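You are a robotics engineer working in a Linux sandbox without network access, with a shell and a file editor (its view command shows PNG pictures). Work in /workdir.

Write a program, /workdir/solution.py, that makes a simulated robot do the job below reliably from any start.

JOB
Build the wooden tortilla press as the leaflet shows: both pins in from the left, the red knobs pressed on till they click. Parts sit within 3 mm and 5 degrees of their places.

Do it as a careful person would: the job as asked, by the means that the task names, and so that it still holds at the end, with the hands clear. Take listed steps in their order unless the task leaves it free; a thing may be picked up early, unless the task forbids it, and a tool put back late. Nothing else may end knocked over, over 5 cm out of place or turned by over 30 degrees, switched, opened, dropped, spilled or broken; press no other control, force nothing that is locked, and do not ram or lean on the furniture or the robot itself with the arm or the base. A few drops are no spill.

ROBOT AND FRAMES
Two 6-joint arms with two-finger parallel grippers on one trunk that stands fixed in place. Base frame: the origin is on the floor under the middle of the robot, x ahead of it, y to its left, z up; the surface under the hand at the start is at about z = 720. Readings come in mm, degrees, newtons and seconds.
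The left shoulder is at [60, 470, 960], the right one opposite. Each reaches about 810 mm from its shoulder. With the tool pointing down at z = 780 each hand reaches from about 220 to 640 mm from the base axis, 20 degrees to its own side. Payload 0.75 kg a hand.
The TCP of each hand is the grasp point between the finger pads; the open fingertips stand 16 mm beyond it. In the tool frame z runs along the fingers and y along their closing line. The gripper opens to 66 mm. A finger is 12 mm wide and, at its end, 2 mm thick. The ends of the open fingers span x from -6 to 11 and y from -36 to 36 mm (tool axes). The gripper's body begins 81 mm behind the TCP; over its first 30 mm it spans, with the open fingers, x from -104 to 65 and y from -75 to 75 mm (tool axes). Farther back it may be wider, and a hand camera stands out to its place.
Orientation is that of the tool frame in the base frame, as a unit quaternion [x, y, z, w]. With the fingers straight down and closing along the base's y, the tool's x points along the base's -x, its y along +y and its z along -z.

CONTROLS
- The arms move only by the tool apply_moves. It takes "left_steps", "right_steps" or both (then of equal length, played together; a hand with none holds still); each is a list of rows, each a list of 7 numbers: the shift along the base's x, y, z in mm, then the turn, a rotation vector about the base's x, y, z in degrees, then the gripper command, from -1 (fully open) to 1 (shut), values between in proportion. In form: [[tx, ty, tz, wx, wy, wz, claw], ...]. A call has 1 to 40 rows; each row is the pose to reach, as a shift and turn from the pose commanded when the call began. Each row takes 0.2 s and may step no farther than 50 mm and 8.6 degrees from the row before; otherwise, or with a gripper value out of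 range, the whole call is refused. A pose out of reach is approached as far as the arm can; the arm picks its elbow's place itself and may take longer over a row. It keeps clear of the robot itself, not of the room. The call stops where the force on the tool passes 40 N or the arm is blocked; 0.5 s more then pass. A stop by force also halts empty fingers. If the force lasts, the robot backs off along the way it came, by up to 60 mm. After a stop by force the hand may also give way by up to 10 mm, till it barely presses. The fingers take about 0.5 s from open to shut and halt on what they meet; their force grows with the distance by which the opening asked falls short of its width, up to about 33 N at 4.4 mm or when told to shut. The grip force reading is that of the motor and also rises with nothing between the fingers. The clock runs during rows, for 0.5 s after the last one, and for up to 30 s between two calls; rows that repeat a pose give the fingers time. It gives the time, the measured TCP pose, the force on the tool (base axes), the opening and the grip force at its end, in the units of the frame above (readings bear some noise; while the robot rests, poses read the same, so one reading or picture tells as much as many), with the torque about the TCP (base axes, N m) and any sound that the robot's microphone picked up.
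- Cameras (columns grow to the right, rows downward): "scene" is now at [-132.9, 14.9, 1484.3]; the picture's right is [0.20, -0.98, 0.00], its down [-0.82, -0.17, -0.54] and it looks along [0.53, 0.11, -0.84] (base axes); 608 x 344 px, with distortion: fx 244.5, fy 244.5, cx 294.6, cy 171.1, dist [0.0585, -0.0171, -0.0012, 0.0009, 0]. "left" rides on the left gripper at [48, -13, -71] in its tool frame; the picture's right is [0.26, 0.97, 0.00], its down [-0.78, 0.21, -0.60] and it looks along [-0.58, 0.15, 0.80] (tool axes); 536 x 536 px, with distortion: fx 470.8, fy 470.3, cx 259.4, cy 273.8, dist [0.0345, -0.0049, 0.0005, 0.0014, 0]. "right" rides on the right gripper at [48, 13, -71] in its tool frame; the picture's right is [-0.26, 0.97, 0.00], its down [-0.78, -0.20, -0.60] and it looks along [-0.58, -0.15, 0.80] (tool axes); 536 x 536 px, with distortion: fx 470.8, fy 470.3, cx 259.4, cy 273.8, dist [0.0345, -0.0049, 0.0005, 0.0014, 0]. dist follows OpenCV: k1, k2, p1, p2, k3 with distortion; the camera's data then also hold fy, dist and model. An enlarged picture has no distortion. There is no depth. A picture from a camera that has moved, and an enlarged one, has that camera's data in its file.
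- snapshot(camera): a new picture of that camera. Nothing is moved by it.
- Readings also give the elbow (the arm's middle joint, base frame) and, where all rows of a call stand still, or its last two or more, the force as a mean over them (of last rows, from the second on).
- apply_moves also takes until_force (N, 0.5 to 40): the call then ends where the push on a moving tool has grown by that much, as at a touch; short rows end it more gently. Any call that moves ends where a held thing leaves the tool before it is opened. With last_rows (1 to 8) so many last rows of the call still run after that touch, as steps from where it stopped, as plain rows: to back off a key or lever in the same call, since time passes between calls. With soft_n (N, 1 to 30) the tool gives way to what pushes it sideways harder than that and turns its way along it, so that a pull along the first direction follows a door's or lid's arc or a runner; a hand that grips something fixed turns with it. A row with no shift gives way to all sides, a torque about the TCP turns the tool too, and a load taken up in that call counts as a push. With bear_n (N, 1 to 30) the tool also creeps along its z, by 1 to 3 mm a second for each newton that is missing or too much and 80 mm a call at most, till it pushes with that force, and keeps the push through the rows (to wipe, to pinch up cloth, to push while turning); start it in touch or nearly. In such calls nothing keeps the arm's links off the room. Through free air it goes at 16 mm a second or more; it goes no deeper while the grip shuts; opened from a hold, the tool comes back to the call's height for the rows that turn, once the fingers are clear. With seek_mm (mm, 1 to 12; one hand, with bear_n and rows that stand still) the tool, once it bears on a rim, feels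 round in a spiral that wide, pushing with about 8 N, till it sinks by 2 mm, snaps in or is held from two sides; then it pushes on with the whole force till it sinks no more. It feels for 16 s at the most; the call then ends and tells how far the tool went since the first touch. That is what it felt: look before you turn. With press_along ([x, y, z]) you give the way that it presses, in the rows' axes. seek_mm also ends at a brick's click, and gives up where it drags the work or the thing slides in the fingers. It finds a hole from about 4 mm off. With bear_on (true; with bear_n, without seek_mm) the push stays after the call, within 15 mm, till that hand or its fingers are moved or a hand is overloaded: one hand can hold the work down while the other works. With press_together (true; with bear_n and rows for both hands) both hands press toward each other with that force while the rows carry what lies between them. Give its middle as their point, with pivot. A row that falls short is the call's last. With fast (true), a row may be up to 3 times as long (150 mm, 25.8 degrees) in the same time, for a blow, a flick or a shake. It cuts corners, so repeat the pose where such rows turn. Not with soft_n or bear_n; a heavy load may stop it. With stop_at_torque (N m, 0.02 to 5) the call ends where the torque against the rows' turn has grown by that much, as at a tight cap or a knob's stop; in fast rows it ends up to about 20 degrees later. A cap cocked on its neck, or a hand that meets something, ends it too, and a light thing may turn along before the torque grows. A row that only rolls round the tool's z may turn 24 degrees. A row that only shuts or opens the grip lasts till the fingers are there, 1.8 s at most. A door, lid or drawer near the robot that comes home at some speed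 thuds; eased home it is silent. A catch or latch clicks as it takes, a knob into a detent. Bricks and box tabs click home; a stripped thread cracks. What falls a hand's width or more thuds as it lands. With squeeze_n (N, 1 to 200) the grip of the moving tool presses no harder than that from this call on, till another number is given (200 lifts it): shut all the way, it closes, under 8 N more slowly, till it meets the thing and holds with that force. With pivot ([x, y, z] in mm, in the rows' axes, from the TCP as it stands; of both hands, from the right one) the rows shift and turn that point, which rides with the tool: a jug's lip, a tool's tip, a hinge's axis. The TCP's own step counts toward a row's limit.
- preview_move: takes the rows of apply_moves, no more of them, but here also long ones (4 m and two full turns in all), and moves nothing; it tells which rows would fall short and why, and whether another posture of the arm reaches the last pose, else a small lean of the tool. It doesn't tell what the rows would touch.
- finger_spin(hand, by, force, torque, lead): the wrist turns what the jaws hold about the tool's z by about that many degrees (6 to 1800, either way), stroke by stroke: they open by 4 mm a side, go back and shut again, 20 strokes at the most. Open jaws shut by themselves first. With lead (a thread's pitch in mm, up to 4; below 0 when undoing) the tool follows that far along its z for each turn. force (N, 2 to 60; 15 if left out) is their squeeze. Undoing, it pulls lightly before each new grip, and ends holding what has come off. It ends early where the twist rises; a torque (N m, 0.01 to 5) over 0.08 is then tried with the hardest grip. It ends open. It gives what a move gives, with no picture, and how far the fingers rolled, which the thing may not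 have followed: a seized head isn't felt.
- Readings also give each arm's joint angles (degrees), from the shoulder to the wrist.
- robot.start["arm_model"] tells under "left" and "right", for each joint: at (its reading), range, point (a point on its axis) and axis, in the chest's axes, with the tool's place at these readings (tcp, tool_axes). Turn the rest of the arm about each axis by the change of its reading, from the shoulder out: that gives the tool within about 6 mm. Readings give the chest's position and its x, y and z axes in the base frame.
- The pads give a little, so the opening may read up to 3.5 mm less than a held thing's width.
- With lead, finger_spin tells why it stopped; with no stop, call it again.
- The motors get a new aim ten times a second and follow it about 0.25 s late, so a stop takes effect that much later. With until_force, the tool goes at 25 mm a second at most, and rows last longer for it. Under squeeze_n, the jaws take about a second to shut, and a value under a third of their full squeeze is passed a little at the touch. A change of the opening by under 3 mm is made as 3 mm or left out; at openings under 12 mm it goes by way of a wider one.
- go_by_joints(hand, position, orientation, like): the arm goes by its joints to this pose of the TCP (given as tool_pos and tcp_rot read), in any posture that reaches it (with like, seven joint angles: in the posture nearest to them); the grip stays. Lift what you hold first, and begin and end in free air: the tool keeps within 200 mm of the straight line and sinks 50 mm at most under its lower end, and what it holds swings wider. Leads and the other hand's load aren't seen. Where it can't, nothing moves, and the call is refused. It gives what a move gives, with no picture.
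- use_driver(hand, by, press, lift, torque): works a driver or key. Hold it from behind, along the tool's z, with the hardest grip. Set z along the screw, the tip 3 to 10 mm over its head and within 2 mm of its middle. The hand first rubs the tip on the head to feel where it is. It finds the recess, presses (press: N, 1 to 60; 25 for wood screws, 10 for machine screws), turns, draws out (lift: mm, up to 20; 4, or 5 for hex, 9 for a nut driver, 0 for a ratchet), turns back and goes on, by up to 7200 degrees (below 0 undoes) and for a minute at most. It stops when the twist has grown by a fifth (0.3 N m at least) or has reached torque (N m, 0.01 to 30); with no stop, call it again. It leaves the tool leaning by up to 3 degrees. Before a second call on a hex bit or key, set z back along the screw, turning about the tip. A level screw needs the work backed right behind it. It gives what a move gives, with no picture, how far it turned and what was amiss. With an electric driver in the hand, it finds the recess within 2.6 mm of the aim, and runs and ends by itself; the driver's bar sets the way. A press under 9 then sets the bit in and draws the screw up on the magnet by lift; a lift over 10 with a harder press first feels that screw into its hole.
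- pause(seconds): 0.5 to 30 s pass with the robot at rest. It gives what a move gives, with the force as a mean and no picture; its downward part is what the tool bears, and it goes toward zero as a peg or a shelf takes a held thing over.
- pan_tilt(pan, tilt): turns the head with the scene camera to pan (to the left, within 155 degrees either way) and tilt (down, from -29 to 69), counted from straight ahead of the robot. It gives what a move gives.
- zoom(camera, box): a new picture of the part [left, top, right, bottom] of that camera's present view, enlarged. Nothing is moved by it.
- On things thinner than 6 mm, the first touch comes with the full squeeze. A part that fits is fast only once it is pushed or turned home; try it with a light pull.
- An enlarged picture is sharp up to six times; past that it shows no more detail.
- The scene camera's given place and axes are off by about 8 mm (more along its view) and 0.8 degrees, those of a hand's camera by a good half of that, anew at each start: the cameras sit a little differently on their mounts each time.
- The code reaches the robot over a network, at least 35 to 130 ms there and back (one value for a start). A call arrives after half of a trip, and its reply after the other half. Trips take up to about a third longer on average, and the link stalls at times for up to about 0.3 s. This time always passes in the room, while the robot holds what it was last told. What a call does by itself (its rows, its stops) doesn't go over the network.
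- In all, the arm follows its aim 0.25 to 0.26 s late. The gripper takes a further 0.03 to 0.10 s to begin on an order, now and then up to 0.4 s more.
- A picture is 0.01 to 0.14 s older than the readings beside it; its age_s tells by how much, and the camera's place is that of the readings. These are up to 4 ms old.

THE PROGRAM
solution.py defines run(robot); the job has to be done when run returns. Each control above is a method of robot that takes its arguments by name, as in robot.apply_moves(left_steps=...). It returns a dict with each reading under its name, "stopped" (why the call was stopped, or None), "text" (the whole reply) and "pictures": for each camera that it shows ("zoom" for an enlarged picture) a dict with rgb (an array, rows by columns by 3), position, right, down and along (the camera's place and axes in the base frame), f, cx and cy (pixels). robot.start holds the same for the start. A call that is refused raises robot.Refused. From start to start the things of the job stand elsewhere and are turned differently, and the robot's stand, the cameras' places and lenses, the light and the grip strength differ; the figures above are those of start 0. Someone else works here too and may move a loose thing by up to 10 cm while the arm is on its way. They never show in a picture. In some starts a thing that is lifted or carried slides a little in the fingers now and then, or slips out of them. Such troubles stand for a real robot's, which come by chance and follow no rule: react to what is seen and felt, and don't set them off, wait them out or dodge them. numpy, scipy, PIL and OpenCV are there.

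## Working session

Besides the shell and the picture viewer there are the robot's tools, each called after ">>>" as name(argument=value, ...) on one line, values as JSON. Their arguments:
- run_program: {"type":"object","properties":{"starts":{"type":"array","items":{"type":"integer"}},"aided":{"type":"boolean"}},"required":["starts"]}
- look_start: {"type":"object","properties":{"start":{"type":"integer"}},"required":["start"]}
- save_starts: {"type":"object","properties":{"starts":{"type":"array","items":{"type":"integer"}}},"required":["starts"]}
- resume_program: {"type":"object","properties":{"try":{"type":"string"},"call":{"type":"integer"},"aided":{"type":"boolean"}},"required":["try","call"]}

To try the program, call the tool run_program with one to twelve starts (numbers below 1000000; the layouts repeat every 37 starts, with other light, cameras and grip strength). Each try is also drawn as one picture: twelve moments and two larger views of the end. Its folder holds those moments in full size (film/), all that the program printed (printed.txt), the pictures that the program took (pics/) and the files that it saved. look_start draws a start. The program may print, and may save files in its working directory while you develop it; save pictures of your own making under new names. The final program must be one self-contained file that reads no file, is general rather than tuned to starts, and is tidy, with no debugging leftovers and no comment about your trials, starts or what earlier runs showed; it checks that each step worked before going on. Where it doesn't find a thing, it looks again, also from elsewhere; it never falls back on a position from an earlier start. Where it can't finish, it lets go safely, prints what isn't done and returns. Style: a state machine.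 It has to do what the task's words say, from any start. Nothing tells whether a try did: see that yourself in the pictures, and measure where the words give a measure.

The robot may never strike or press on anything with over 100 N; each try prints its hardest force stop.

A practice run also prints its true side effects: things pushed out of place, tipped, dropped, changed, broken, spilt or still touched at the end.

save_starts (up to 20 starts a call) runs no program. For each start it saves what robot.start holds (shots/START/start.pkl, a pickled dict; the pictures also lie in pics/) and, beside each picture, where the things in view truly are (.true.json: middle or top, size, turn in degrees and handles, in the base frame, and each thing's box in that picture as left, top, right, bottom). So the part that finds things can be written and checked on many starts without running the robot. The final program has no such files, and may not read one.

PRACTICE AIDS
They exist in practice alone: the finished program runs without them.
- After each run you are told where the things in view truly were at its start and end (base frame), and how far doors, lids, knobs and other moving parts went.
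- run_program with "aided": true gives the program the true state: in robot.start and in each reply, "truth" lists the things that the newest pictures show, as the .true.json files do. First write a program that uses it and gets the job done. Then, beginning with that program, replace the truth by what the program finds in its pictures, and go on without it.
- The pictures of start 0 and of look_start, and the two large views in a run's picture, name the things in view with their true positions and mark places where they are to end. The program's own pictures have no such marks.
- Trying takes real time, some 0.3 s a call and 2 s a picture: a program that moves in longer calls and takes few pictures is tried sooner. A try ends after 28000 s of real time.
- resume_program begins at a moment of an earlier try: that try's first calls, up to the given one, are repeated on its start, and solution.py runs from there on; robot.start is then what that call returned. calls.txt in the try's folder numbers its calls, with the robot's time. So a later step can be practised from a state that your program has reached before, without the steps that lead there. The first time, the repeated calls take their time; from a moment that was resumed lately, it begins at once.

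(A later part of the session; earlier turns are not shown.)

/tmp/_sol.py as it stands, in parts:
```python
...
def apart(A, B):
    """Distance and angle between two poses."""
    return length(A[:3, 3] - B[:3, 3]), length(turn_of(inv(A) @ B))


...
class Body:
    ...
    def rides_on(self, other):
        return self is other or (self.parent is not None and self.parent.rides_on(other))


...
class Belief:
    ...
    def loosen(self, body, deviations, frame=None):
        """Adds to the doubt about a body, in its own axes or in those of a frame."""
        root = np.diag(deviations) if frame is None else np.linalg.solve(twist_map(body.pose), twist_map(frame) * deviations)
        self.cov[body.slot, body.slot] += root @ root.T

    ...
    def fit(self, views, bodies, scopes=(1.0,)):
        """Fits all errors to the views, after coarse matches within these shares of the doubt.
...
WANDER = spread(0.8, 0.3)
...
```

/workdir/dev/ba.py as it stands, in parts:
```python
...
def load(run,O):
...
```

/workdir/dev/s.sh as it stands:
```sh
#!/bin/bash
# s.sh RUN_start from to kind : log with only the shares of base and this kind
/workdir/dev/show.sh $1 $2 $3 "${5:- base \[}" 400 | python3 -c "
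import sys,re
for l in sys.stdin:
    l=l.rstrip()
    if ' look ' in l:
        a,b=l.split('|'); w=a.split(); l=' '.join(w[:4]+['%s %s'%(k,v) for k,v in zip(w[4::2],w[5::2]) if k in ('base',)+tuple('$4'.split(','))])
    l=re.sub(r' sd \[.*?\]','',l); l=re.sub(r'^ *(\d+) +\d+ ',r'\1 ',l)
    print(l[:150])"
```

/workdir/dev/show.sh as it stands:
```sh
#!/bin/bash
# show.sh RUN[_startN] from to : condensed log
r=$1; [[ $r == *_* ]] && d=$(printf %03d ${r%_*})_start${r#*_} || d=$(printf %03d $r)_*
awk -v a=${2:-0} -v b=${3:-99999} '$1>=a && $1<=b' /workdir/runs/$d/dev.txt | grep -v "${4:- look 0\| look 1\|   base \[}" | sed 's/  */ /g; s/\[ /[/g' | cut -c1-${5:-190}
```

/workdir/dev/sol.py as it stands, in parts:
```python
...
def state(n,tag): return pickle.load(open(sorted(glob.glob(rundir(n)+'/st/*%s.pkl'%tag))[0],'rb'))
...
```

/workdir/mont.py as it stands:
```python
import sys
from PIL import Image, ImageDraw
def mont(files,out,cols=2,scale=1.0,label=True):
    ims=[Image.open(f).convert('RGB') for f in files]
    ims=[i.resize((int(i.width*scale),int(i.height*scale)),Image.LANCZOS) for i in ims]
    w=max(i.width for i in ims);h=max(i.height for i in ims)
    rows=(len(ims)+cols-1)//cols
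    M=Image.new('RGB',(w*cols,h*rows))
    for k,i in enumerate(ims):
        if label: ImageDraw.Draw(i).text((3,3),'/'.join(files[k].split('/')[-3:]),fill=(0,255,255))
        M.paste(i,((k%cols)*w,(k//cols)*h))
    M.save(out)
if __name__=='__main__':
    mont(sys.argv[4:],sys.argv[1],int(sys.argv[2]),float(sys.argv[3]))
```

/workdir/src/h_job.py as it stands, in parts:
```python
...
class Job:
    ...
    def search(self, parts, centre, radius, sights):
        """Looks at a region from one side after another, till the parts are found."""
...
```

```bash
cd /workdir; python mont.py m.png 1 1 runs/029_start3/ov/0254_050.jpg runs/029_start3/ov/0264_051.jpg;  dev/s.sh 29_2 185 262 lid | grep "watch\|TROU\|press"| cut -c1-100; echo; dev/s.sh 29_11 240 300 lid | grep "watch\|TROU\|relea" | cut -c1-70;echo; dev/s.sh 29_12 195 300 lid | grep "watch\|TROU\|relea" | cut -c1-70
```

```text
185 watch True nose [12.4 1.1 98.1] ang 0.3 F [2.1 2.8 2.7] gap 39.8
189 watch True nose [-0. -0. 50.4] ang 0.3 F [2.6 2.9 3.7] gap 39.8
190 press 1 calls r miss [0.1 2.1 2.1] F [-10.9 -17. -2.2]
191 press 1 calls r miss [0.1 0.9 1.9] F [-11.5 -18. -2.4]
192 press 1 calls r miss [1.2 1.8 4.8] F [11.7 18.7 -7.3]
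193 press 1 calls r miss [1.4 1.5 1.5] F [-9.9 -13.5 -0.4]
196 watch True nose [-0.9 -1.7 28.4] ang 1.0 F [-9.9 -13.5 -0.4] gap 39.8
201 press 2 calls r miss [0.5 0.5 0.9] F [-0.1 0.9 4.4]
203 press 2 calls r miss [1.2 0.9 1.5] F [2.1 2.3 4.6]
206 watch True nose [-0.6 -0.6 25.5] ang 4.9 F [2.1 2.3 4.6] gap 39.8
211 press 2 calls r miss [-0.2 0.8 1.9] F [-4.4 -5.9 3.3]
214 press 3 calls r miss [-0.2 -0.7 -3.1] F [-4.3 -4.1 9.9]
217 watch False nose [-1.1 -0.2 26. ] ang 7.6 F [-4.3 -4.1 9.9] gap 40.0
217 TROUBLE the lid has shifted in the fingers
221 watch True nose [9.5 -2.4 109. ] ang 7.4 F [2. 1.7 -9.6] gap 40.0
226 watch True nose [12.1 -2.9 100.5] ang 1.0 F [-15.5 -19.2 -5.6] gap 40.0
233 watch True nose [0.4 1.2 49.1] ang 0.1 F [1.2 3.5 2. ] gap 40.0
235 press 1 calls r miss [1.1 1.7 3.9] F [-13.3 -19.2 -2.8]
236 press 1 calls r miss [1.4 1.7 2.4] F [-10.2 -12.9 0.2]
237 press 1 calls r miss [0.9 1.2 3.2] F [0.6 0. 1.1]
238 press 1 calls r miss [1.8 2. 4.2] F [-13.5 -17.5 -1.9]
241 watch True nose [-2.4 -1.2 26.5] ang 1.1 F [-13.5 -17.5 -1.9] gap 40.0
245 press 1 calls r miss [1.2 0.1 0.9] F [-15.3 -17.9 -0.5]
247 press 2 calls r miss [1.5 0.5 2.5] F [-9.7 -12.1 0.6]
250 watch True nose [-2.6 -0.9 27.3] ang 6.2 F [-9.7 -12.1 0.6] gap 40.0
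254 press 1 calls r miss [1.5 -0.6 0.8] F [-12.9 -15.5 0.6]
257 press 3 calls r miss [1.4 -1.6 -2.3] F [-15.4 -15.7 8.2]
259 press 2 calls r miss [2. -2.4 -6.1] F [-15.1 -17.8 12. ]

240 watch True nose [11.1 -1.9 95.6] ang 1.1 F [3.3 4.6 3.4] gap 39.9
244 watch True nose [-0.7 0.9 49.5] ang 0.5 F [3.7 4.1 3.2] gap 39.9
256 watch True nose [-1.7 -1.1 26.4] ang 1.6 F [-7. -15.4 0.5] gap 39.
265 watch False nose [-3.4 -0.8 27.5] ang 7.5 F [-3.7 -5.7 2.8] gap 39
265 TROUBLE the lid has shifted in the fingers
269 watch True nose [10.8 0.4 111.1] ang 9.1 F [1.9 3.9 -11.5] gap 39.
275 watch True nose [12.2 0.9 100.3] ang 0.5 F [-1.4 -1. -13.2] gap 39
284 watch True nose [-0.1 -0.1 52.6] ang 0.5 F [-2.9 -7. -10.8] gap 39
299 watch True nose [-1.5 -2.6 30.7] ang 0.7 F [-9.7 -17. -1.8] gap 39

197 watch True nose [-0.8 -0.8 48.2] ang 0.7 F [2.7 3.7 -10.5] gap 39.
205 watch True nose [-1.7 -1.9 27.2] ang 1.4 F [-12. -17.2 -0.9] gap 3
213 watch True nose [-2.5 -1.3 27.3] ang 5.4 F [8.4 15. 0.2] gap 39.7
223 watch True nose [-1.9 0. 26.7] ang 8.9 F [-12.9 -17.6 8.9] gap 39.
235 watch False nose [-0.7 1.1 27.3] ang 9.6 F [3. 8.9 18.5] gap 40.0
235 TROUBLE the lid has shifted in the fingers
239 watch True nose [8.5 4.4 123.5] ang 17.6 F [1. 2.9 -10.6] gap 39.7
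244 watch True nose [12.4 -2.6 97.6] ang 1.6 F [-8.3 -7.4 -3.3] gap 39
250 watch True nose [0.4 0.4 50. ] ang 0.5 F [-2.6 -3.6 0.3] gap 39.7
259 watch True nose [-0.3 -0.6 28.5] ang 0.9 F [-16.3 -18.7 -0.7] gap 
267 watch True nose [-1.2 -0.5 16.8] ang 0.7 F [-15.8 -18.1 0.2] gap 3
276 watch True nose [-0.3 -0.5 3. ] ang 1.4 F [-16.7 -19.8 -0.1] gap 3
283 watch True nose [0.4 -0.4 0.8] ang 0.9 F [-20.2 -21.2 2.2] gap 39.
291 released [16.6 0.1 0.1] [-0.1 0. -0.9]
```

View /workdir/m.png

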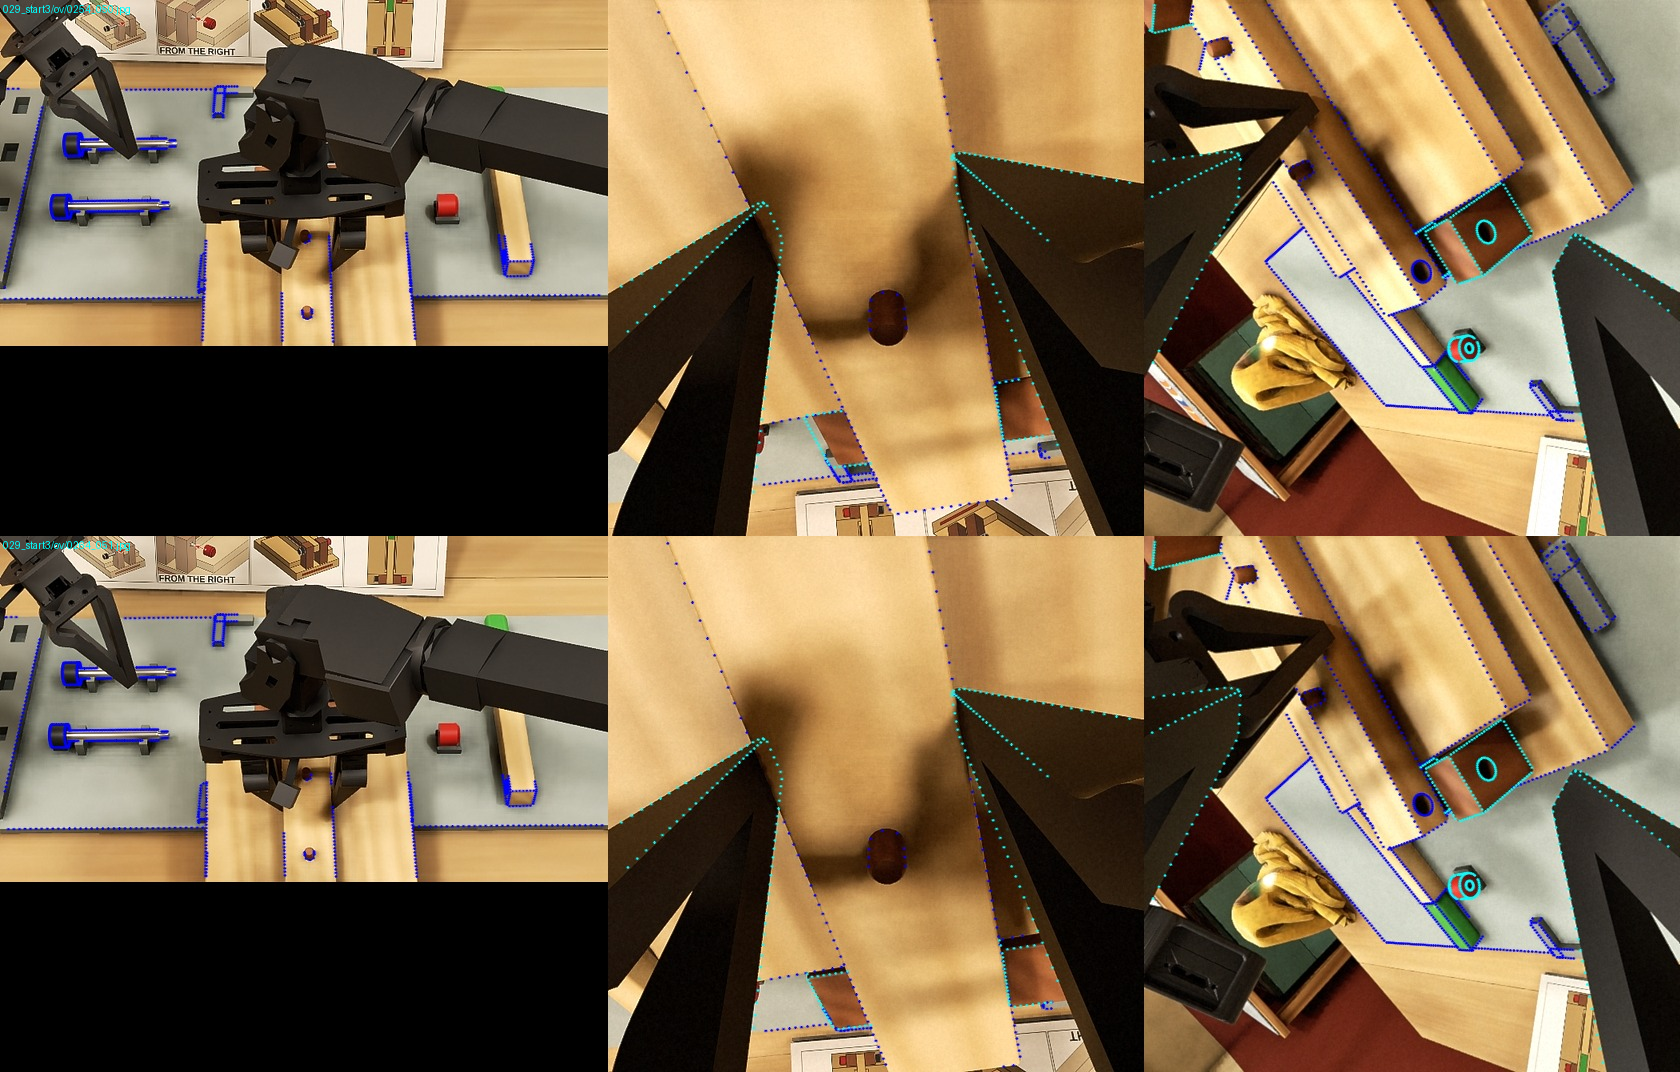

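```bash
cd /workdir; echo "--6"; dev/s.sh 29_6 560 740 pin,lever | grep -v "settle\|press\| look\|travel" | cut -c1-110 | tail -52
```

```text
--6
631 ===== next_step lever 1 cpu 197
631 placed lever [0.6 3.1 64.7] [0. -0. -0.] misfit [-0.2 1.7 0.1]
631 ===== pick lever pin 1 cpu 197
631 plan pin [577.4 195.2 745.2] left cost 0.8+0.6 z [0.01, -0.25, -0.97] open 36 tip [0. 5.9 -7.7]
642 grip l 0 -> 20.4
643 ===== mate lever pin 1 cpu 214
645 watch True nose [303.7 188.6 -69.6] ang 1.9 F [2.8 -0.1 -9.9] gap 20.2
645 ===== set_aside lever pin 1 cpu 216
649 watch True nose [221.7 186.6 -52.4] ang 1.5 F [4.3 -1.9 4.1] gap 20.2
653 watch True nose [218.1 187.4 -85.9] ang 0.8 F [2.5 0. 2.2] gap 20.2
656 grip l 36 -> 36.4
659 released [118.2 229. -31. ] [-0.3 6.7 0.3]
659 ===== next_step lever pin 1 cpu 225
659 placed lever [0.6 3.1 64.6] [0. 0. -0.] misfit [-0.4 1.9 0. ]
659 ===== pick lever pin 2 cpu 225
659 plan pin [496.6 195.7 746. ] left cost 0.7+0.0 z [0.0, -0.0, -1.0] open 36 tip [0. 8. -11.]
666 grip l 0 -> 20.2
667 ===== mate lever pin 2 cpu 243
669 watch True nose [222.6 188. -60.3] ang 0.9 F [-2.8 1.5 -10.1] gap 20.2
669 ===== set_aside lever pin 2 cpu 245
674 watch True nose [223.1 186.5 -54.5] ang 1.0 F [-4.5 1. 3.5] gap 20.2
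680 watch True nose [218. 187.3 -87.2] ang 0.2 F [-5.7 4. 2.3] gap 20.2
683 grip l 30 -> 30.2
686 released [118.3 227.1 -31.2] [0.2 7.2 -0.4]
686 ===== next_step lever pin 2 cpu 254
686 placed lever [0.6 3. 64.6] [0. 0.1 -0. ] misfit [-0.4 1.8 0.1]
686 ===== pick lever pin 3 cpu 254
686 plan pin [496.1 194. 745.6] left cost 0.7+0.0 z [-0.01, 0.01, -1.0] open 36 tip [0. 8. -11.]
694 grip l 0 -> 20.2
695 ===== mate lever pin 3 cpu 272
697 watch True nose [222.2 186.4 -60.6] ang 2.3 F [-3.6 1.7 -8.8] gap 20.2
697 ===== set_aside lever pin 3 cpu 274
701 watch True nose [223.7 186.5 -57.1] ang 0.6 F [0.8 -0.3 4.3] gap 20.2
704 watch True nose [219.6 186.1 -84.9] ang 0.7 F [4.9 -3.4 4.8] gap 20.2
707 grip l 30 -> 30.2
710 released [117.9 228.9 -31.2] [-0.3 7.2 -0. ]
710 ===== next_step lever pin 3 cpu 283
710 placed lever [0.6 3. 64.5] [0. 0.1 0. ] misfit [-0.5 1.6 0.1]
710 ===== pick lever pin 4 cpu 283
710 plan pin [495.6 196.2 746.1] left cost 0.7+0.0 z [-0.01, 0.0, -1.0] open 36 tip [0. 8. -11.]
719 grip l 0 -> 20.2
720 ===== mate lever pin 4 cpu 298
722 watch True nose [224. 187. -60.2] ang 2.7 F [-2.6 1.9 -10.5] gap 20.2
722 ===== set_aside lever pin 4 cpu 300
725 watch True nose [223.5 187.1 -55.3] ang 1.0 F [19.5 -11.2 -7.5] gap 20.2
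728 watch True nose [219.5 186.5 -86.4] ang 0.6 F [-8.1 3.3 4.5] gap 20.2
731 grip l 30 -> 30.2
734 released [118.7 227.3 -31.5] [-0.1 7.3 -0.1]
734 ===== next_step lever pin 4 cpu 309
734 placed lever [0.6 3. 64.5] [0. 0.1 0. ] misfit [-0.5 1.6 0.1]
734 ===== pick lever pin 5 cpu 309
734 stopped by request
```

```bash
cd /workdir; echo "--18"; dev/s.sh 29_18 395 560 post,bar | grep -v "settle\|press [0-9]" | cut -c1-130 | head -60
```

```text
--18
395 ===== next_step hinge knob 1 cpu 135
395 placed hinge knob [100.6 -44.4 27.8] [0.9 -0.5 -0.1] misfit [-0.2 0.4 0.9]
395 ===== pick pressure bar 1 cpu 135
395 plan bar [479.5 391.5 737.2] left cost 1.2+1.9 z [-0.03, 0.1, -0.99] open 46 tip [0.4 0. -1.4]
396 travel r [327.6 -469. 977.8] miss 4.0 1.5 q [1. -16. 120. -1. 74. -3.]
397 travel l [480.1 386.2 771.9] miss 2.5 0.5 q [13. 32. 99. -6. 52. 120.]
399 look 0399_070 bar 0.24
399 ===== pick pressure bar 2 cpu 144
399 plan bar [466. 447.7 728.9] left cost 1.4+1.9 z [0.07, -0.26, -0.96] open 46 tip [0.4 0. -1.4]
401 travel l [463.9 455.4 759.3] miss 2.1 0.4 q [-6. 29. 110. 24. 41. -100.]
403 look 0403_071 bar 0.91
407 grip l 0 -> 31.1
408 ===== mate pressure bar 1 cpu 150
410 look 0410_072 bar 0.86
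410 watch True nose [89.5 492. -49.4] ang 79.2 F [-4.5 -1.3 -9.8] gap 31.1
411 STOP stopped in row 8 (left hand): the held thing left the tool; the commanded pose is now the measured one
413 ! travel the left hand met something on its way
413 TROUBLE the left hand met something on its way
413 ===== next_step pressure bar 1 cpu 151
413 placed hinge knob [100.6 -44.4 27.8] [0.9 -0.5 -0.1] misfit [-0.2 0.4 0.9]
413 truth-belief pin [1. 1.9 -1.8] knob [0.1 0.4 -0.8]
413 ===== mate pressure bar 2 cpu 151
413 ! watch the bar has slipped from the fingers
413 TROUBLE the bar has slipped from the fingers
413 ===== next_step pressure bar 2 cpu 151
413 placed hinge knob [100.6 -44.4 27.8] [0.9 -0.5 -0.1] misfit [-0.2 0.4 0.9]
413 truth-belief pin [1. 1.9 -1.8] knob [0.1 0.4 -0.8]
413 ===== pick pressure bar 3 cpu 151
414 travel l [358.9 465.9 979.3] miss 4.7 1.2 q [5. -16. 120. -6. 67. -49.]
416 look 0416_073
416 plan bar [486.5 435.9 732.9] left cost 0.7+1.9 z [0.07, -0.34, -0.94] open 46 tip [0.4 0. -1.4]
417 travel l [479.2 446. 758.9] miss 7.2 1.3 q [-7. 32. 105. 29. 46. -102.]
419 look 0419_074 base 0.82 bar 0.93
426 grip l 0 -> 31.1
427 ===== mate pressure bar 3 cpu 160
429 look 0429_075 bar 0.91
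429 watch True nose [109.7 481.5 -49.9] ang 77.5 F [4.1 0.4 -8. ] gap 31.1
430 travel l [355.3 -40.1 832.3] miss 3.7 0.4 q [66. 49. 56. -21. 67. 76.]
432 look 0432_076 base 0.98 post 0.95 post 1.00 bar 0.85
432 watch True nose [-1.2 0.2 28.3] ang 0.6 F [3.3 -7.5 4.9] gap 31.1
435 look 0435_077 base 0.97 post 0.92 post 0.99 bar 0.84
435 watch True nose [-0.2 0.9 12.2] ang 0.6 F [1. -1. 5.] gap 31.1
448 look 0448_078 base 0.96 post 0.93 post 0.99 bar 0.83
448 watch True nose [-1.2 0.4 1.9] ang 1.4 F [-12.1 24.9 1.4] gap 31.1
451 look 0451_079 base 0.97 post 0.92 post 1.00 bar 0.80
451 watch True nose [-0. 0.3 0.1] ang 1.1 F [-9. 21.6 3.4] gap 31.1
452 grip l 40 -> 40.0
455 look 0455_080 base 0.94 post 0.93 post 1.00 bar 0.83
455 released [-9. -0.8 45.8] [0.2 0.3 -0.8]
455 ===== next_step pressure bar 3 cpu 169
455 placed pressure bar [-9. -0.8 45.8] [0.2 0.3 -0.8] misfit [0.2 0. 0.8]
455 ===== pick lever 1 cpu 169
455 plan lever [535. -235.5 740.8] right cost 1.4+1.1 z [-0.0, -0.02, -1.0] open 38 tip [0. 0. 5.5]
456 travel l [328.1 468.5 983. ] miss 9.2 2.4 q [0. -17. 120. 1. 75. 3.]
457 travel r [532.7 -235.7 766.8] miss 4.1 0.5 q [27. 47. 70. -2. 63. -155.]
459 look 0459_081 base 0.93 bar 0.99
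464 grip r 0 -> 23.5
465 ===== mate lever 1 cpu 171
467 look 0467_082 base 0.95 post 1.00 post 1.00 bar 0.99
467 watch True nose [165.6 -195.6 -59.1] ang 7.2 F [1.5 0.8 -9.6] gap 23.5
```

```bash
cd /workdir; dev/s.sh 29_18 467 560 post,lever,pin | grep -v "settle" | cut -c1-130 | head -75
```

```text
467 look 0467_082 base 0.95 lever 0.89 post 1.00 post 1.00 pin 0.83
467 watch True nose [165.6 -195.6 -59.1] ang 7.2 F [1.5 0.8 -9.6] gap 23.5
468 travel l [296.4 98.6 927.3] miss 1.8 0.4 q [39. 15. 103. 45. 64. -38.]
469 travel r [360.2 -39.4 875.7] miss 2.9 0.4 q [58. 35. 71. -6. 70. -122.]
472 look 0472_083 base 0.97 lever 0.62 post 0.93 post 0.96 pin 0.80 pin 1.00
472 watch True nose [0.3 0.9 55.9] ang 2.1 F [2.2 3.3 5.7] gap 23.5
477 look 0477_084 base 0.96 lever 0.66 post 0.92 post 0.97 pin 1.00
477 watch True nose [0.3 -0.6 31.8] ang 0.4 F [-1.6 -2.3 -3.7] gap 23.5
479 press 1 calls r miss [0.6 0.1 1.8] F [-7.4 -11.4 1.3]
480 press 1 calls r miss [0.9 -0.1 0.6] F [-5.3 -7.3 2.5]
483 look 0483_085 base 0.96 lever 0.71 post 0.93 post 0.95
483 watch True nose [-0.8 -0.1 19.6] ang 1.0 F [-5.3 -7.3 2.5] gap 23.5
485 press 1 calls r miss [0.6 0.2 1.8] F [-10.1 -14.3 1.7]
486 press 1 calls r miss [1. 0.2 1.2] F [-13.4 -18.5 0.1]
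487 press 1 calls r miss [-0.3 -0.7 1.2] F [13.3 22.9 -3.7]
490 look 0490_086 base 0.96 lever 0.71 post 0.93 post 0.96
490 watch True nose [-0. 0.8 3.7] ang 0.4 F [13.3 22.9 -3.7] gap 23.5
492 press 1 calls r miss [-0.4 0.4 0.3] F [-3.4 -4.5 4.7]
495 look 0495_087 base 0.95 lever 0.72 post 0.92 post 0.96
495 watch True nose [0.6 -0.3 -0.2] ang 0.9 F [-3.4 -4.5 4.7] gap 23.5
496 grip r 38 -> 38.6
499 look 0499_088 base 0.89 lever 0.65 post 0.88 post 0.97
503 look 0503_089 base 0.89 lever 0.67 post 0.90 post 0.95 pin 0.60
503 released [1.2 0.4 64.8] [-0. 0. 0.3]
503 ===== next_step lever 1 cpu 186
503 placed lever [1.2 0.4 64.8] [-0. 0. 0.3] misfit [-0.1 0.5 0.3]
503 ===== pick lever pin 1 cpu 186
503 plan pin [575.1 142.5 746. ] left cost 1.1+1.9 z [0.22, -0.5, -0.83] open 36 tip [0. 7.2 -1.3]
504 travel r [327.3 -469.8 980.9] miss 7.0 2.1 q [0. -17. 120. -1. 74. -3.]
505 travel l [566.2 213.4 768.8] miss 6.4 1.0 q [18. 44. 84. 43. 37. -105.]
507 look 0507_090 base 0.85 lever 0.46 pin 0.82 pin 0.78
513 grip l 0 -> 20.8
514 ===== mate lever pin 1 cpu 192
516 look 0516_091 base 0.87 lever 0.47 pin 0.89 pin 0.82
516 watch True nose [297.4 187.8 -70.3] ang 1.6 F [-4.5 0.6 -9.5] gap 20.8
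517 travel r [264.4 -88.2 866.2] miss 3.9 0.7 q [40. 19. 126. 86. 49. -19.]
520 look 0520_092 base 0.92 lever 0.76 post 0.90 post 0.97 pin 0.87 pin 0.87
524 look 0524_093 base 0.93 lever 0.79 post 0.92 post 0.98 pin 0.86 pin 0.87
525 press 1 calls r miss [0.9 0.4 -0.6] F [-7.5 -9.6 5.9]
526 travel l [271.8 135.2 819.4] miss 5.2 0.9 q [43. 16. 124. 54. 36. -86.]
529 look 0529_094 base 0.92 lever 0.79 post 0.89 post 0.97 pin 0.90 pin 0.83
529 watch True nose [0. 125.2 0.4] ang 0.3 F [0. -2. 4.1] gap 20.8
533 look 0533_095 base 0.93 lever 0.91 post 0.85 post 0.97 pin 0.91 pin 0.89
533 watch True nose [1. 103.2 -0.1] ang 0.3 F [-3.8 6.1 -4.9] gap 20.8
535 press 1 calls l miss [0.2 0.2 0. ] F [-9.6 11. 2.2]
536 press 1 calls l miss [0.4 0.5 0.9] F [-9.2 12. 3.9]
537 press 1 calls l miss [-0.7 0.8 0. ] F [-9.3 10.3 2.6]
539 look 0539_096 base 0.92 lever 0.92 post 0.88 post 0.94 pin 0.89 pin 0.92
539 watch True nose [0.5 79.3 0.1] ang 0.5 F [-9.3 10.3 2.6] gap 20.8
540 press 1 calls l miss [-0.5 0. -0. ] F [-9.1 12.3 2.1]
541 press 1 calls l miss [-1.8 0.5 -0.1] F [-9.1 10.9 2.6]
542 press 1 calls l miss [-1.2 0.3 0.9] F [-10.7 11.8 1.9]
544 look 0544_097 base 0.94 lever 0.92 post 0.89 post 0.90 pin 0.84 pin 0.82
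544 ! watch the pin is not to be seen in the hand
544 TROUBLE the pin is not to be seen in the hand
546 ===== next_step lever pin 1 cpu 203
546 placed lever [1.1 1.3 64.8] [-0.1 -0. 0.6] misfit [0. 0.2 0.7]
546 ===== mate lever pin 2 cpu 203
547 travel r [325.3 -470.6 975. ] miss 2.2 0.6 q [-0. -15. 120. -1. 75. -3.]
549 look 0549_098 base 0.77 lever 0.31 post 0.95 post 0.19 pin 0.49 pin 0.79
549 ! watch the pin is not to be seen in the hand
549 TROUBLE the pin is not to be seen in the hand
549 ===== next_step lever pin 2 cpu 205
549 placed lever [1.2 1.3 64.8] [-0.1 -0. 0.7] misfit [0.1 0.2 0.7]
549 ===== mate lever pin 3 cpu 205
551 look 0551_099 base 0.75 lever 0.48 post 0.94 post 0.51 pin 0.51 pin 0.79
551 ! watch the pin is not to be seen in the hand
551 TROUBLE the pin is not to be seen in the hand
551 ===== next_step lever pin 3 cpu 207
551 placed lever [2.1 7.8 64.9] [-0.8 0.1 -0.2] misfit [-3.7 4.2 0.8]
551 ===== next_step lever 2 cpu 207
551 placed pressure bar [-8.8 -0.6 45.5] [-1.1 -0.1 -0.4] misfit [-0.2 0.4 1.2]
551 ===== pick lever 2 cpu 207
551 plan lever [368. -31.9 826.8] right cost 0.7+1.1 z [0.12, -0.01, -0.99] open 38 tip [0. 0. 5.5]
552 SOUND heard: thud
```

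```bash
cd /workdir; grep -n "=====\|TROUBLE\|SOUND\|STOP" runs/029_start10/dev.txt | awk '$2>380' | cut -d: -f2 | cut -c1-90 | tr -s ' ' | grep -v next_step | head -24; dev/s.sh 29_10 470 560 knob,pin | grep -v "settle" | cut -c1-130 | head -64
```

```text
 410 622 SOUND heard
 416 627 TROUBLE the knob is not where it was let go
 417 635 ===== pick hinge knob 2 cpu 143
 440 679 ===== mate hinge knob 2 cpu 153
 514 777 TROUBLE the knob has shifted in the fingers
 516 785 ===== pick hinge pin 2 cpu 175
 520 799 ===== pick hinge pin 3 cpu 182
 540 845 ===== mate hinge pin 3 cpu 200
 560 876 STOP stopped in row 5 (right hand)
 642 1012 TROUBLE the pin does not go in
 644 1017 ===== mate hinge pin 4 cpu 233
 647 1022 ===== set_aside hinge pin 1 cpu 236
 676 1066 ===== pick hinge pin 4 cpu 245
 691 1110 ===== mate hinge pin 5 cpu 266
474 look 0474_091 base 0.73 knob 0.78 pin 0.40
474 look 0474_092 base 0.76 knob 0.78 pin 0.45
474 look 0474_093 base 0.77 knob 0.76 pin 0.55
474 look 0474_094 base 0.78 knob 0.78 pin 0.56
474 watch True nose [2.1 -17.7 0.4] ang 1.9 F [-8.7 -13. -1.5] gap 20.8
483 press 3 calls r miss [-1.1 2.1 0.7] F [-8.4 -16.8 6.3]
485 press 2 calls r miss [-1.6 5.5 0.8] F [-8.6 -19.6 6.9]
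488 look 0488_095 base 0.83 knob 0.65 pin 0.60
488 watch True nose [1.4 -16.1 -0.1] ang 0.5 F [-8.6 -19.6 6.9] gap 20.8
492 press 3 calls r miss [-2. 2.3 -0.7] F [-13.7 -22.2 4.5]
494 press 2 calls r miss [-2.2 5.8 0. ] F [-16.7 -25.8 4.2]
497 look 0497_096 base 0.83 knob 0.78 pin 0.60
497 watch True nose [2. -17.3 -0.7] ang 0.7 F [-16.7 -25.8 4.2] gap 20.8
501 press 2 calls r miss [-1.9 3.2 0.3] F [-10.7 -20.1 -2.4]
504 look 0504_097 base 0.84 knob 0.72 pin 0.40
504 watch True nose [3.3 -16.7 -0.9] ang 1.0 F [-10.7 -20.1 -2.4] gap 20.8
509 press 3 calls r miss [-1. 3. 1.7] F [-16.9 -21.6 3.5]
511 press 2 calls r miss [-1.8 7. 2.9] F [-17.7 -26.6 3.3]
514 look 0514_098 base 0.84 knob 0.36 pin 0.58
514 watch False nose [-10.8 -8.4 -5. ] ang 91.6 F [-17.7 -26.6 3.3] gap 20.8
514 TROUBLE the knob has shifted in the fingers
516 ===== next_step hinge knob 2 cpu 175
516 placed hinge pin [101.6 43.4 25.7] [1.9 -0.2 6.1] misfit [1.2 13.6 6.4]
516 ===== next_step hinge pin 3 cpu 175
516 placed lid [15.2 -1. 0.3] [-0. -0. 0.4] misfit [0.1 0.8 0.4]
516 ===== pick hinge pin 2 cpu 175
516 plan pin [473.1 -44.6 790.2] left cost 2.4+1.9 z [0.11, -0.47, -0.88] open 30 tip [0. 7.2 -1.3]
517 travel r [329.3 -469.5 981.1] miss 7.4 1.1 q [1. -15. 118. -1. 75. -1.]
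518 travel l [465.8 18.9 823.7] miss 3.3 0.5 q [44. 44. 71. 19. 43. -62.]
520 look 0520_099 base 0.28 pin 0.69 pin 0.28
520 ===== pick hinge pin 3 cpu 182
522 look 0522_100 base 0.34 pin 0.74
522 look 0522_101 base 0.36 pin 0.74
522 look 0522_102 base 0.70 pin 0.72
522 look 0522_103 base 0.69 pin 0.72
523 travel l [329. 74.2 972.9] miss 4.8 0.7 q [61. 22. 74. -13. 78. -2.]
525 look 0525_104 base 0.74 pin 0.49
526 travel l [433.2 146.7 959. ] miss 4.3 0.6 q [39. 25. 72. 4. 77. -57.]
528 look 0528_105 base 0.74 pin 0.60
529 travel l [293.4 13.8 961.5] miss 0.9 0.3 q [68. 30. 63. -14. 83. 35.]
531 look 0531_106 base 0.79
531 plan pin [624.8 140.5 744.2] left cost 1.7+1.9 z [0.24, -0.49, -0.84] open 36 tip [0. 7.2 -1.3]
532 travel l [614.4 205.5 773.5] miss 2.1 0.7 q [19. 51. 69. 32. 43. -102.]
534 look 0534_107 base 0.82 pin 0.68
539 grip l 0 -> 20.8
540 ===== mate hinge pin 3 cpu 200
542 look 0542_108 base 0.81 pin 0.83
542 watch True nose [156.9 171.7 -57.6] ang 3.6 F [-1.1 0. -9.7] gap 20.8
543 travel r [451.1 -76.9 852.5] miss 9.4 1.0 q [29. 36. 95. 77. 48. -29.]
546 look 0546_109 base 0.78 knob 0.37 pin 0.82
559 look 0559_110 base 0.52 knob 0.37 pin 0.79
559 look 0559_111 base 0.56 knob 0.38 pin 0.81
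559 look 0559_112 base 0.74 knob 0.38 pin 0.81
559 look 0559_113 base 0.76 knob 0.37 pin 0.81
560 STOP stopped in row 5 (right hand): the force on the tool passed its limit at 40 N (the readings are from after the stop); the
```

```bash
cd /workdir; dev/s.sh 29_10 378 472 knob,pin,block | grep -v "settle" | cut -c1-130 | head -50; ls runs/029_start10/ov | awk -F_ '$1>=400 && $1<=420' | tr '\n' ' '
```

```text
379 look 0379_069 base 0.91 knob 0.85 knob 0.88 block 0.97 block 0.84 pin 0.74
380 press 1 calls l miss [-0.3 -0.2 0.6] F [-13.6 10.2 6.8]
384 press 4 calls l miss [-0.6 -0.2 -0.8] F [-10. 11.4 2. ]
387 look 0387_070 base 0.92 knob 0.82 knob 0.89 block 0.96 block 0.86 pin 0.74
388 travel r [458.5 -133.6 797.4] miss 5.7 0.4 q [38. 35. 90. 10. 40. 122.]
393 look 0393_071 base 0.80 knob 0.94 block 0.53 block 0.79 pin 0.61
393 watch True nose [0.1 -30.7 0.9] ang 0.4 F [9.7 8.6 -6.7] gap 20.5
398 look 0398_072 base 0.74 knob 0.94 block 0.52 block 0.68 pin 0.53
398 look 0398_073 base 0.86 knob 0.95 block 0.85 block 0.84 pin 0.60
398 look 0398_074 base 0.86 knob 0.94 block 0.85 block 0.87 pin 0.56
398 look 0398_075 base 0.87 knob 0.94 block 0.86 block 0.87 pin 0.60
398 watch True nose [0.4 -13.8 -0.8] ang 0.1 F [-13.5 -10.8 1.8] gap 20.5
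401 press 1 calls r miss [0.5 -1.3 0.1] F [-12.7 -10.5 3.1]
402 press 1 calls r miss [0.1 0.3 -0.1] F [-11.8 -10.8 4.1]
405 look 0405_076 base 0.88 knob 0.55 block 0.84 block 0.85 pin 0.71
405 watch True nose [0.1 -4.2 0.7] ang 1.8 F [-11.8 -10.8 4.1] gap 20.5
410 SOUND heard: snap
412 grip r 36 -> 35.6
416 look 0416_077 base 0.71 knob 0.82 block 0.67 block 0.60 pin 0.76
416 look 0416_078 base 0.75 knob 0.85 block 0.82 block 0.60 pin 0.77
416 look 0416_079 base 0.79 knob 0.25 block 0.85 block 0.69 pin 0.70
416 look 0416_080 base 0.69 knob 0.25 block 0.80 block 0.68 pin 0.38
416 ! release the knob is not where it was let go
416 TROUBLE the knob is not where it was let go
417 ===== next_step hinge knob 1 cpu 143
417 placed hinge pin [99.4 42.6 28.2] [0.3 0.1 -0.2] misfit [0.1 0.9 0.3]
417 ===== pick hinge knob 2 cpu 143
418 look 0418_081 base 0.92 block 0.97 block 0.94 pin 0.69
419 travel l [326.2 470.2 979.3] miss 5.6 1.5 q [2. -16. 119. -4. 76. -3.]
420 travel r [381.9 -197.9 995.1] miss 4.7 1.0 q [23. 1. 108. 42. 59. 32.]
422 look 0422_082 base 0.86 knob 0.83 block 0.78 block 0.90 pin 0.68 pin 0.67
423 travel r [443.3 -230.6 987.3] miss 3.4 0.2 q [16. 24. 77. 37. 89. 11.]
425 look 0425_083 base 0.85 knob 0.87 block 0.78 block 0.89 pin 0.69 pin 0.66
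426 travel r [330. -106.7 981.5] miss 2.3 0.4 q [53. 12. 86. 0. 70. 51.]
428 look 0428_084 base 0.91 knob 0.65 block 0.95 block 0.86 pin 0.66 pin 0.66
428 plan knob [622.3 -177.9 741.8] right cost 6.8+1.9 z [0.25, 0.24, -0.94] open 36 tip [0. -9.6 -1.4]
429 travel r [614.9 -185.3 773.4] miss 1.5 0.7 q [25. 53. 61. 8. 45. 107.]
431 look 0431_085 base 0.84 knob 0.86 block 0.92 block 0.82 pin 0.62
439 grip r 0 -> 20.8
440 ===== mate hinge knob 2 cpu 153
442 look 0442_086 base 0.82 knob 0.88 block 0.92 block 0.77 pin 0.64
442 watch True nose [159.1 -65.8 -24.4] ang 3.4 F [5.9 2.1 -8.8] gap 20.8
443 travel l [470.4 16. 835.5] miss 4.1 0.4 q [35. 46. 80. 73. 47. -25.]
446 look 0446_087 base 0.84 knob 0.88 block 0.93 block 0.73 pin 0.60
450 look 0450_088 base 0.88 knob 0.88 block 0.90 block 0.79 pin 0.64
451 press 1 calls l miss [0.7 -0.8 0.9] F [-13.2 10.5 7.3]
452 press 1 calls l miss [-0.4 -0.3 0.7] F [-14.9 13.7 6.5]
455 look 0455_089 base 0.92 knob 0.85 block 0.96 block 0.91 pin 0.72
456 travel r [464.9 -137. 796.9] miss 4.2 0.7 q [37. 35. 89. 11. 41. 119.]
461 look 0461_090 base 0.86 knob 0.95 block 0.82 block 0.83 pin 0.72
0405_076.jpg 0416_077.jpg 0416_078.jpg 0416_079.jpg 0416_080.jpg 0418_081.jpg 
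```

```bash
cd /workdir; python mont.py m.png 2 0.8 runs/029_start10/ov/{0393_071,0405_076,0416_077,0416_079}.jpg
```

```text
(no output)
```

View /workdir/m.png

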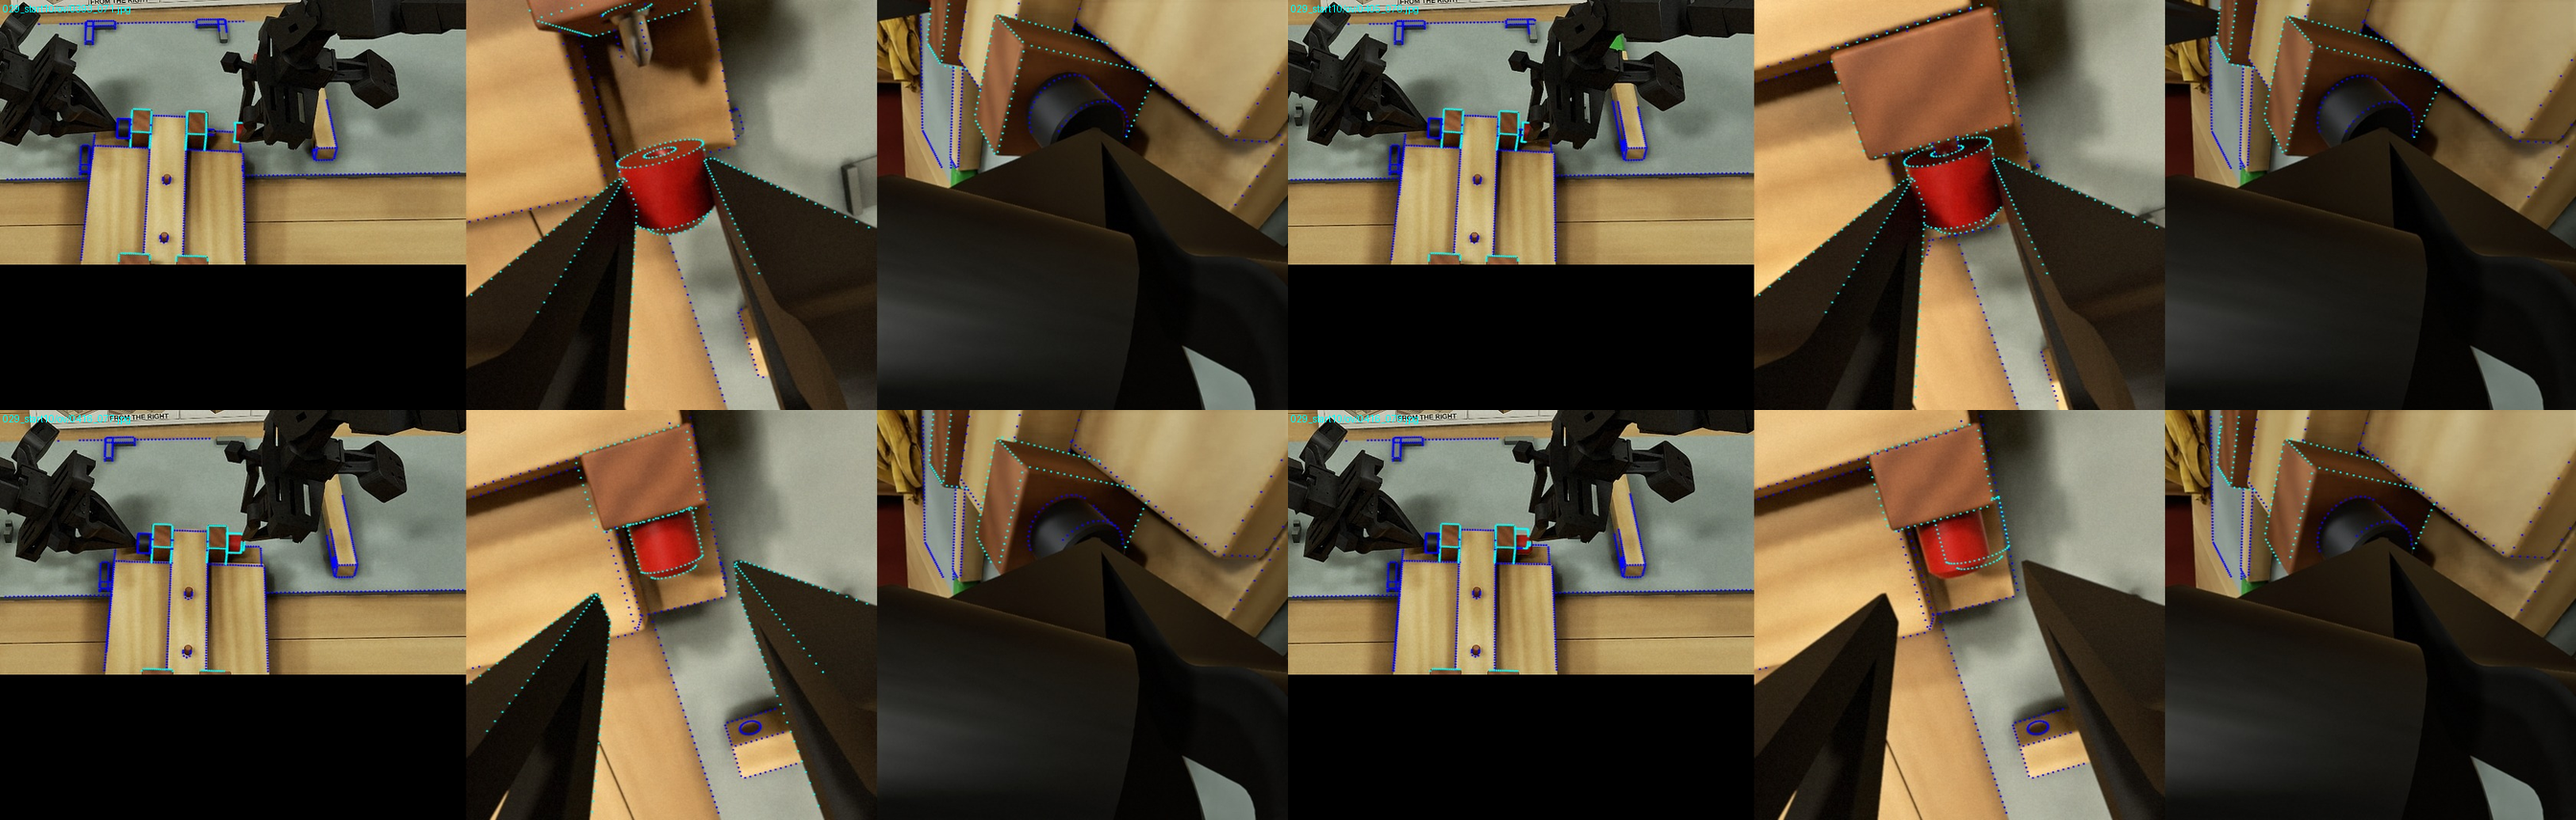

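```bash
cd /workdir/dev; cat > t_conv.py <<'E'
from sol import *
import sol,sys,re
sys.modules['sol']=sol
cases=[]
for d in sorted(glob.glob('/workdir/runs/029_*')):
    last=None
    for l in open(d+'/dev.txt'):
        m=re.search(r'look (\d+)_(\d+) .*base ([\d.]+)',l)
        if m:
            if m.group(1)!=last and float(m.group(3))<0.84 and not ('start10' in d and int(m.group(1))>460): cases.append((d,m.group(1)+'_'+m.group(2)))
            last=m.group(1)
cases=cases[int(sys.argv[1])::2]
def run(f,loosen,scopes):
    job,views,bodies,a,k,truth=pickle.load(open(f,'rb'))
    arms=[arm for arm in job.rig.arms if any(v.camera is arm.camera for v in views)]
    before=[arm.pose for arm in arms]
    for arm in arms: job.belief.loosen(arm.tool,loosen*WANDER)
    bodies=[b for b in bodies if b.known]
    found=job.belief.fit(views,bodies,scopes)
    out=[]
    for v in views:
        c=np.array([r for (w,b),r in found.items() if w is v and b.rides_on(job.base)]).reshape(-1,2)
        out.append('%d'%(100*c[:,0]@c[:,1]/c[:,0].sum()) if c[:,0].sum()>15 else '--')
    return job,'/'.join(out)+' '+','.join('%.1f'%apart(T,arm.pose)[0] for T,arm in zip(before,arms))
for d,tag in cases:
    f=d+'/st/look%s.pkl'%tag
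    r=[run(f,*v) for v in ((0,(1.0,)),(1.5,(1.0,)),(0,(2.5,0.7)),(1.5,(1.5,0.5)))]
    job=r[0][0]
    if job.state.name in('MATE','RETURN_BASE','DRAW_BASE','PUSH_HOME'): print(d[-2:].strip('t'),tag[:4],job.step.name.split()[-1],' | '.join(x for _,x in r),flush=True)
E
(timeout 560 python t_conv.py 0 > /tmp/c0 2>&1 &  timeout 560 python t_conv.py 1 > /tmp/c1 2>&1; wait); cat /tmp/c0 /tmp/c1 | sort -n | head -70
```

```text
0 0237 lid 94/72/84 0.1,0.2 | 97/65/84 0.6,1.4 | 94/68/82 0.1,0.2 | 97/65/87 0.6,1.4
2 0189 lid --/--/81 0.3,0.4 | --/--/87 0.4,0.5 | --/--/81 0.3,0.4 | --/--/86 0.4,0.5
2 0206 lid --/79/72 0.0,0.2 | --/88/80 0.9,0.6 | --/83/72 0.0,0.2 | --/80/73 0.8,0.5
2 0217 lid --/91/75 0.1,0.2 | --/79/68 2.0,4.1 | 99/91/79 0.0,0.2 | --/90/75 0.8,0.8
2 0233 lid --/22/78 0.2,0.5 | --/51/78 0.3,0.6 | --/22/78 0.2,0.5 | --/50/78 0.3,0.6
2 0241 lid 99/96/78 0.1,0.3 | 99/96/79 1.0,0.6 | 99/96/80 0.1,0.3 | 99/96/81 1.1,0.6
2 0262 lid --/--/69 0.0,0.8 | 97/--/76 2.7,3.0 | --/--/83 0.1,0.1 | 46/--/74 1.9,4.6
3 0221 lid --/96/69 0.1,0.3 | --/94/70 0.6,0.4 | --/85/78 0.1,0.3 | --/80/79 0.6,0.3
3 0234 lid --/89/64 0.1,0.4 | --/50/59 1.6,1.7 | --/91/66 0.1,0.3 | 99/56/55 2.8,1.3
3 0247 lid --/--/81 0.2,0.7 | --/--/83 0.6,0.9 | --/--/81 0.2,0.7 | --/--/83 0.6,0.9
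6 0212 lid --/--/83 0.1,0.4 | --/--/89 0.4,0.2 | --/--/82 0.1,0.4 | --/--/89 0.6,0.4
6 0488 knob 82/79/51 0.1,0.4 | 81/64/74 0.9,1.6 | 81/80/53 0.1,0.4 | 82/73/77 0.9,0.9
10 0393 knob 85/72/69 0.2,0.8 | 85/63/79 0.6,1.2 | 85/72/68 0.2,0.9 | 85/66/79 0.6,1.2
10 0398 knob 79/60/64 0.2,0.2 | 78/68/75 0.8,0.7 | 79/61/64 0.2,0.2 | 78/67/77 0.9,0.8
10 0416 knob 73/78/54 0.9,0.7 | 78/73/67 2.5,0.6 | 80/65/59 0.8,0.7 | 81/73/69 2.3,0.6
10 0442 knob 82/-- 0.9 | 82/-- 1.1 | 82/-- 0.9 | 82/-- 1.1
11 0265 lid 98/70/84 0.3,0.7 | 98/77/86 1.1,3.2 | 98/83/94 0.1,0.5 | 98/84/94 0.6,1.1
12 0101 block 80/72 1.0 | 78/88 3.2 | 83/78 1.1 | 78/88 3.2
12 0213 lid 91/83/81 0.0,0.1 | 91/66/86 1.4,2.3 | 92/77/81 0.0,0.1 | 91/76/84 1.3,2.3
12 0223 lid --/60/39 0.2,0.5 | --/50/43 1.2,1.6 | --/64/47 0.2,0.5 | 93/47/36 1.1,1.6
12 0235 lid 14/62/28 0.4,1.0 | 14/59/26 0.8,2.4 | 34/62/28 0.4,1.7 | 34/47/32 1.5,6.2
12 0250 lid --/--/78 0.2,0.5 | --/--/73 0.4,0.9 | --/--/78 0.2,0.5 | --/--/72 0.4,0.9
12 0406 knob 91/69/73 0.4,0.9 | 92/67/73 0.7,1.5 | 87/72/70 0.4,0.7 | 93/78/71 0.8,0.7
13 0401 pin 50/71 0.3 | 51/75 0.4 | 51/72 0.3 | 51/75 0.4
13 0412 pin 46/81 0.4 | 46/83 0.4 | 46/80 0.4 | 46/83 0.4
13 0423 pin 70/87 0.4 | 70/87 0.5 | 69/87 0.4 | 70/87 0.5
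13 0435 pin 53/90 0.5 | 53/83 0.5 | 53/90 0.5 | 53/83 0.5
13 0471 pin 22/61 1.0 | 21/61 1.0 | 23/62 0.9 | 22/61 1.0
18 0374 knob 83/67/64 0.1,0.2 | 84/90/78 0.4,1.5 | 83/67/63 0.1,0.2 | 84/34/75 0.5,4.7
18 0549 pin 74/47 0.5 | 74/49 1.9 | 74/47 0.6 | 74/50 2.1
18 0551 pin 80/50 0.1 | 80/53 1.8 | 81/51 0.4 | 80/45 2.0
```

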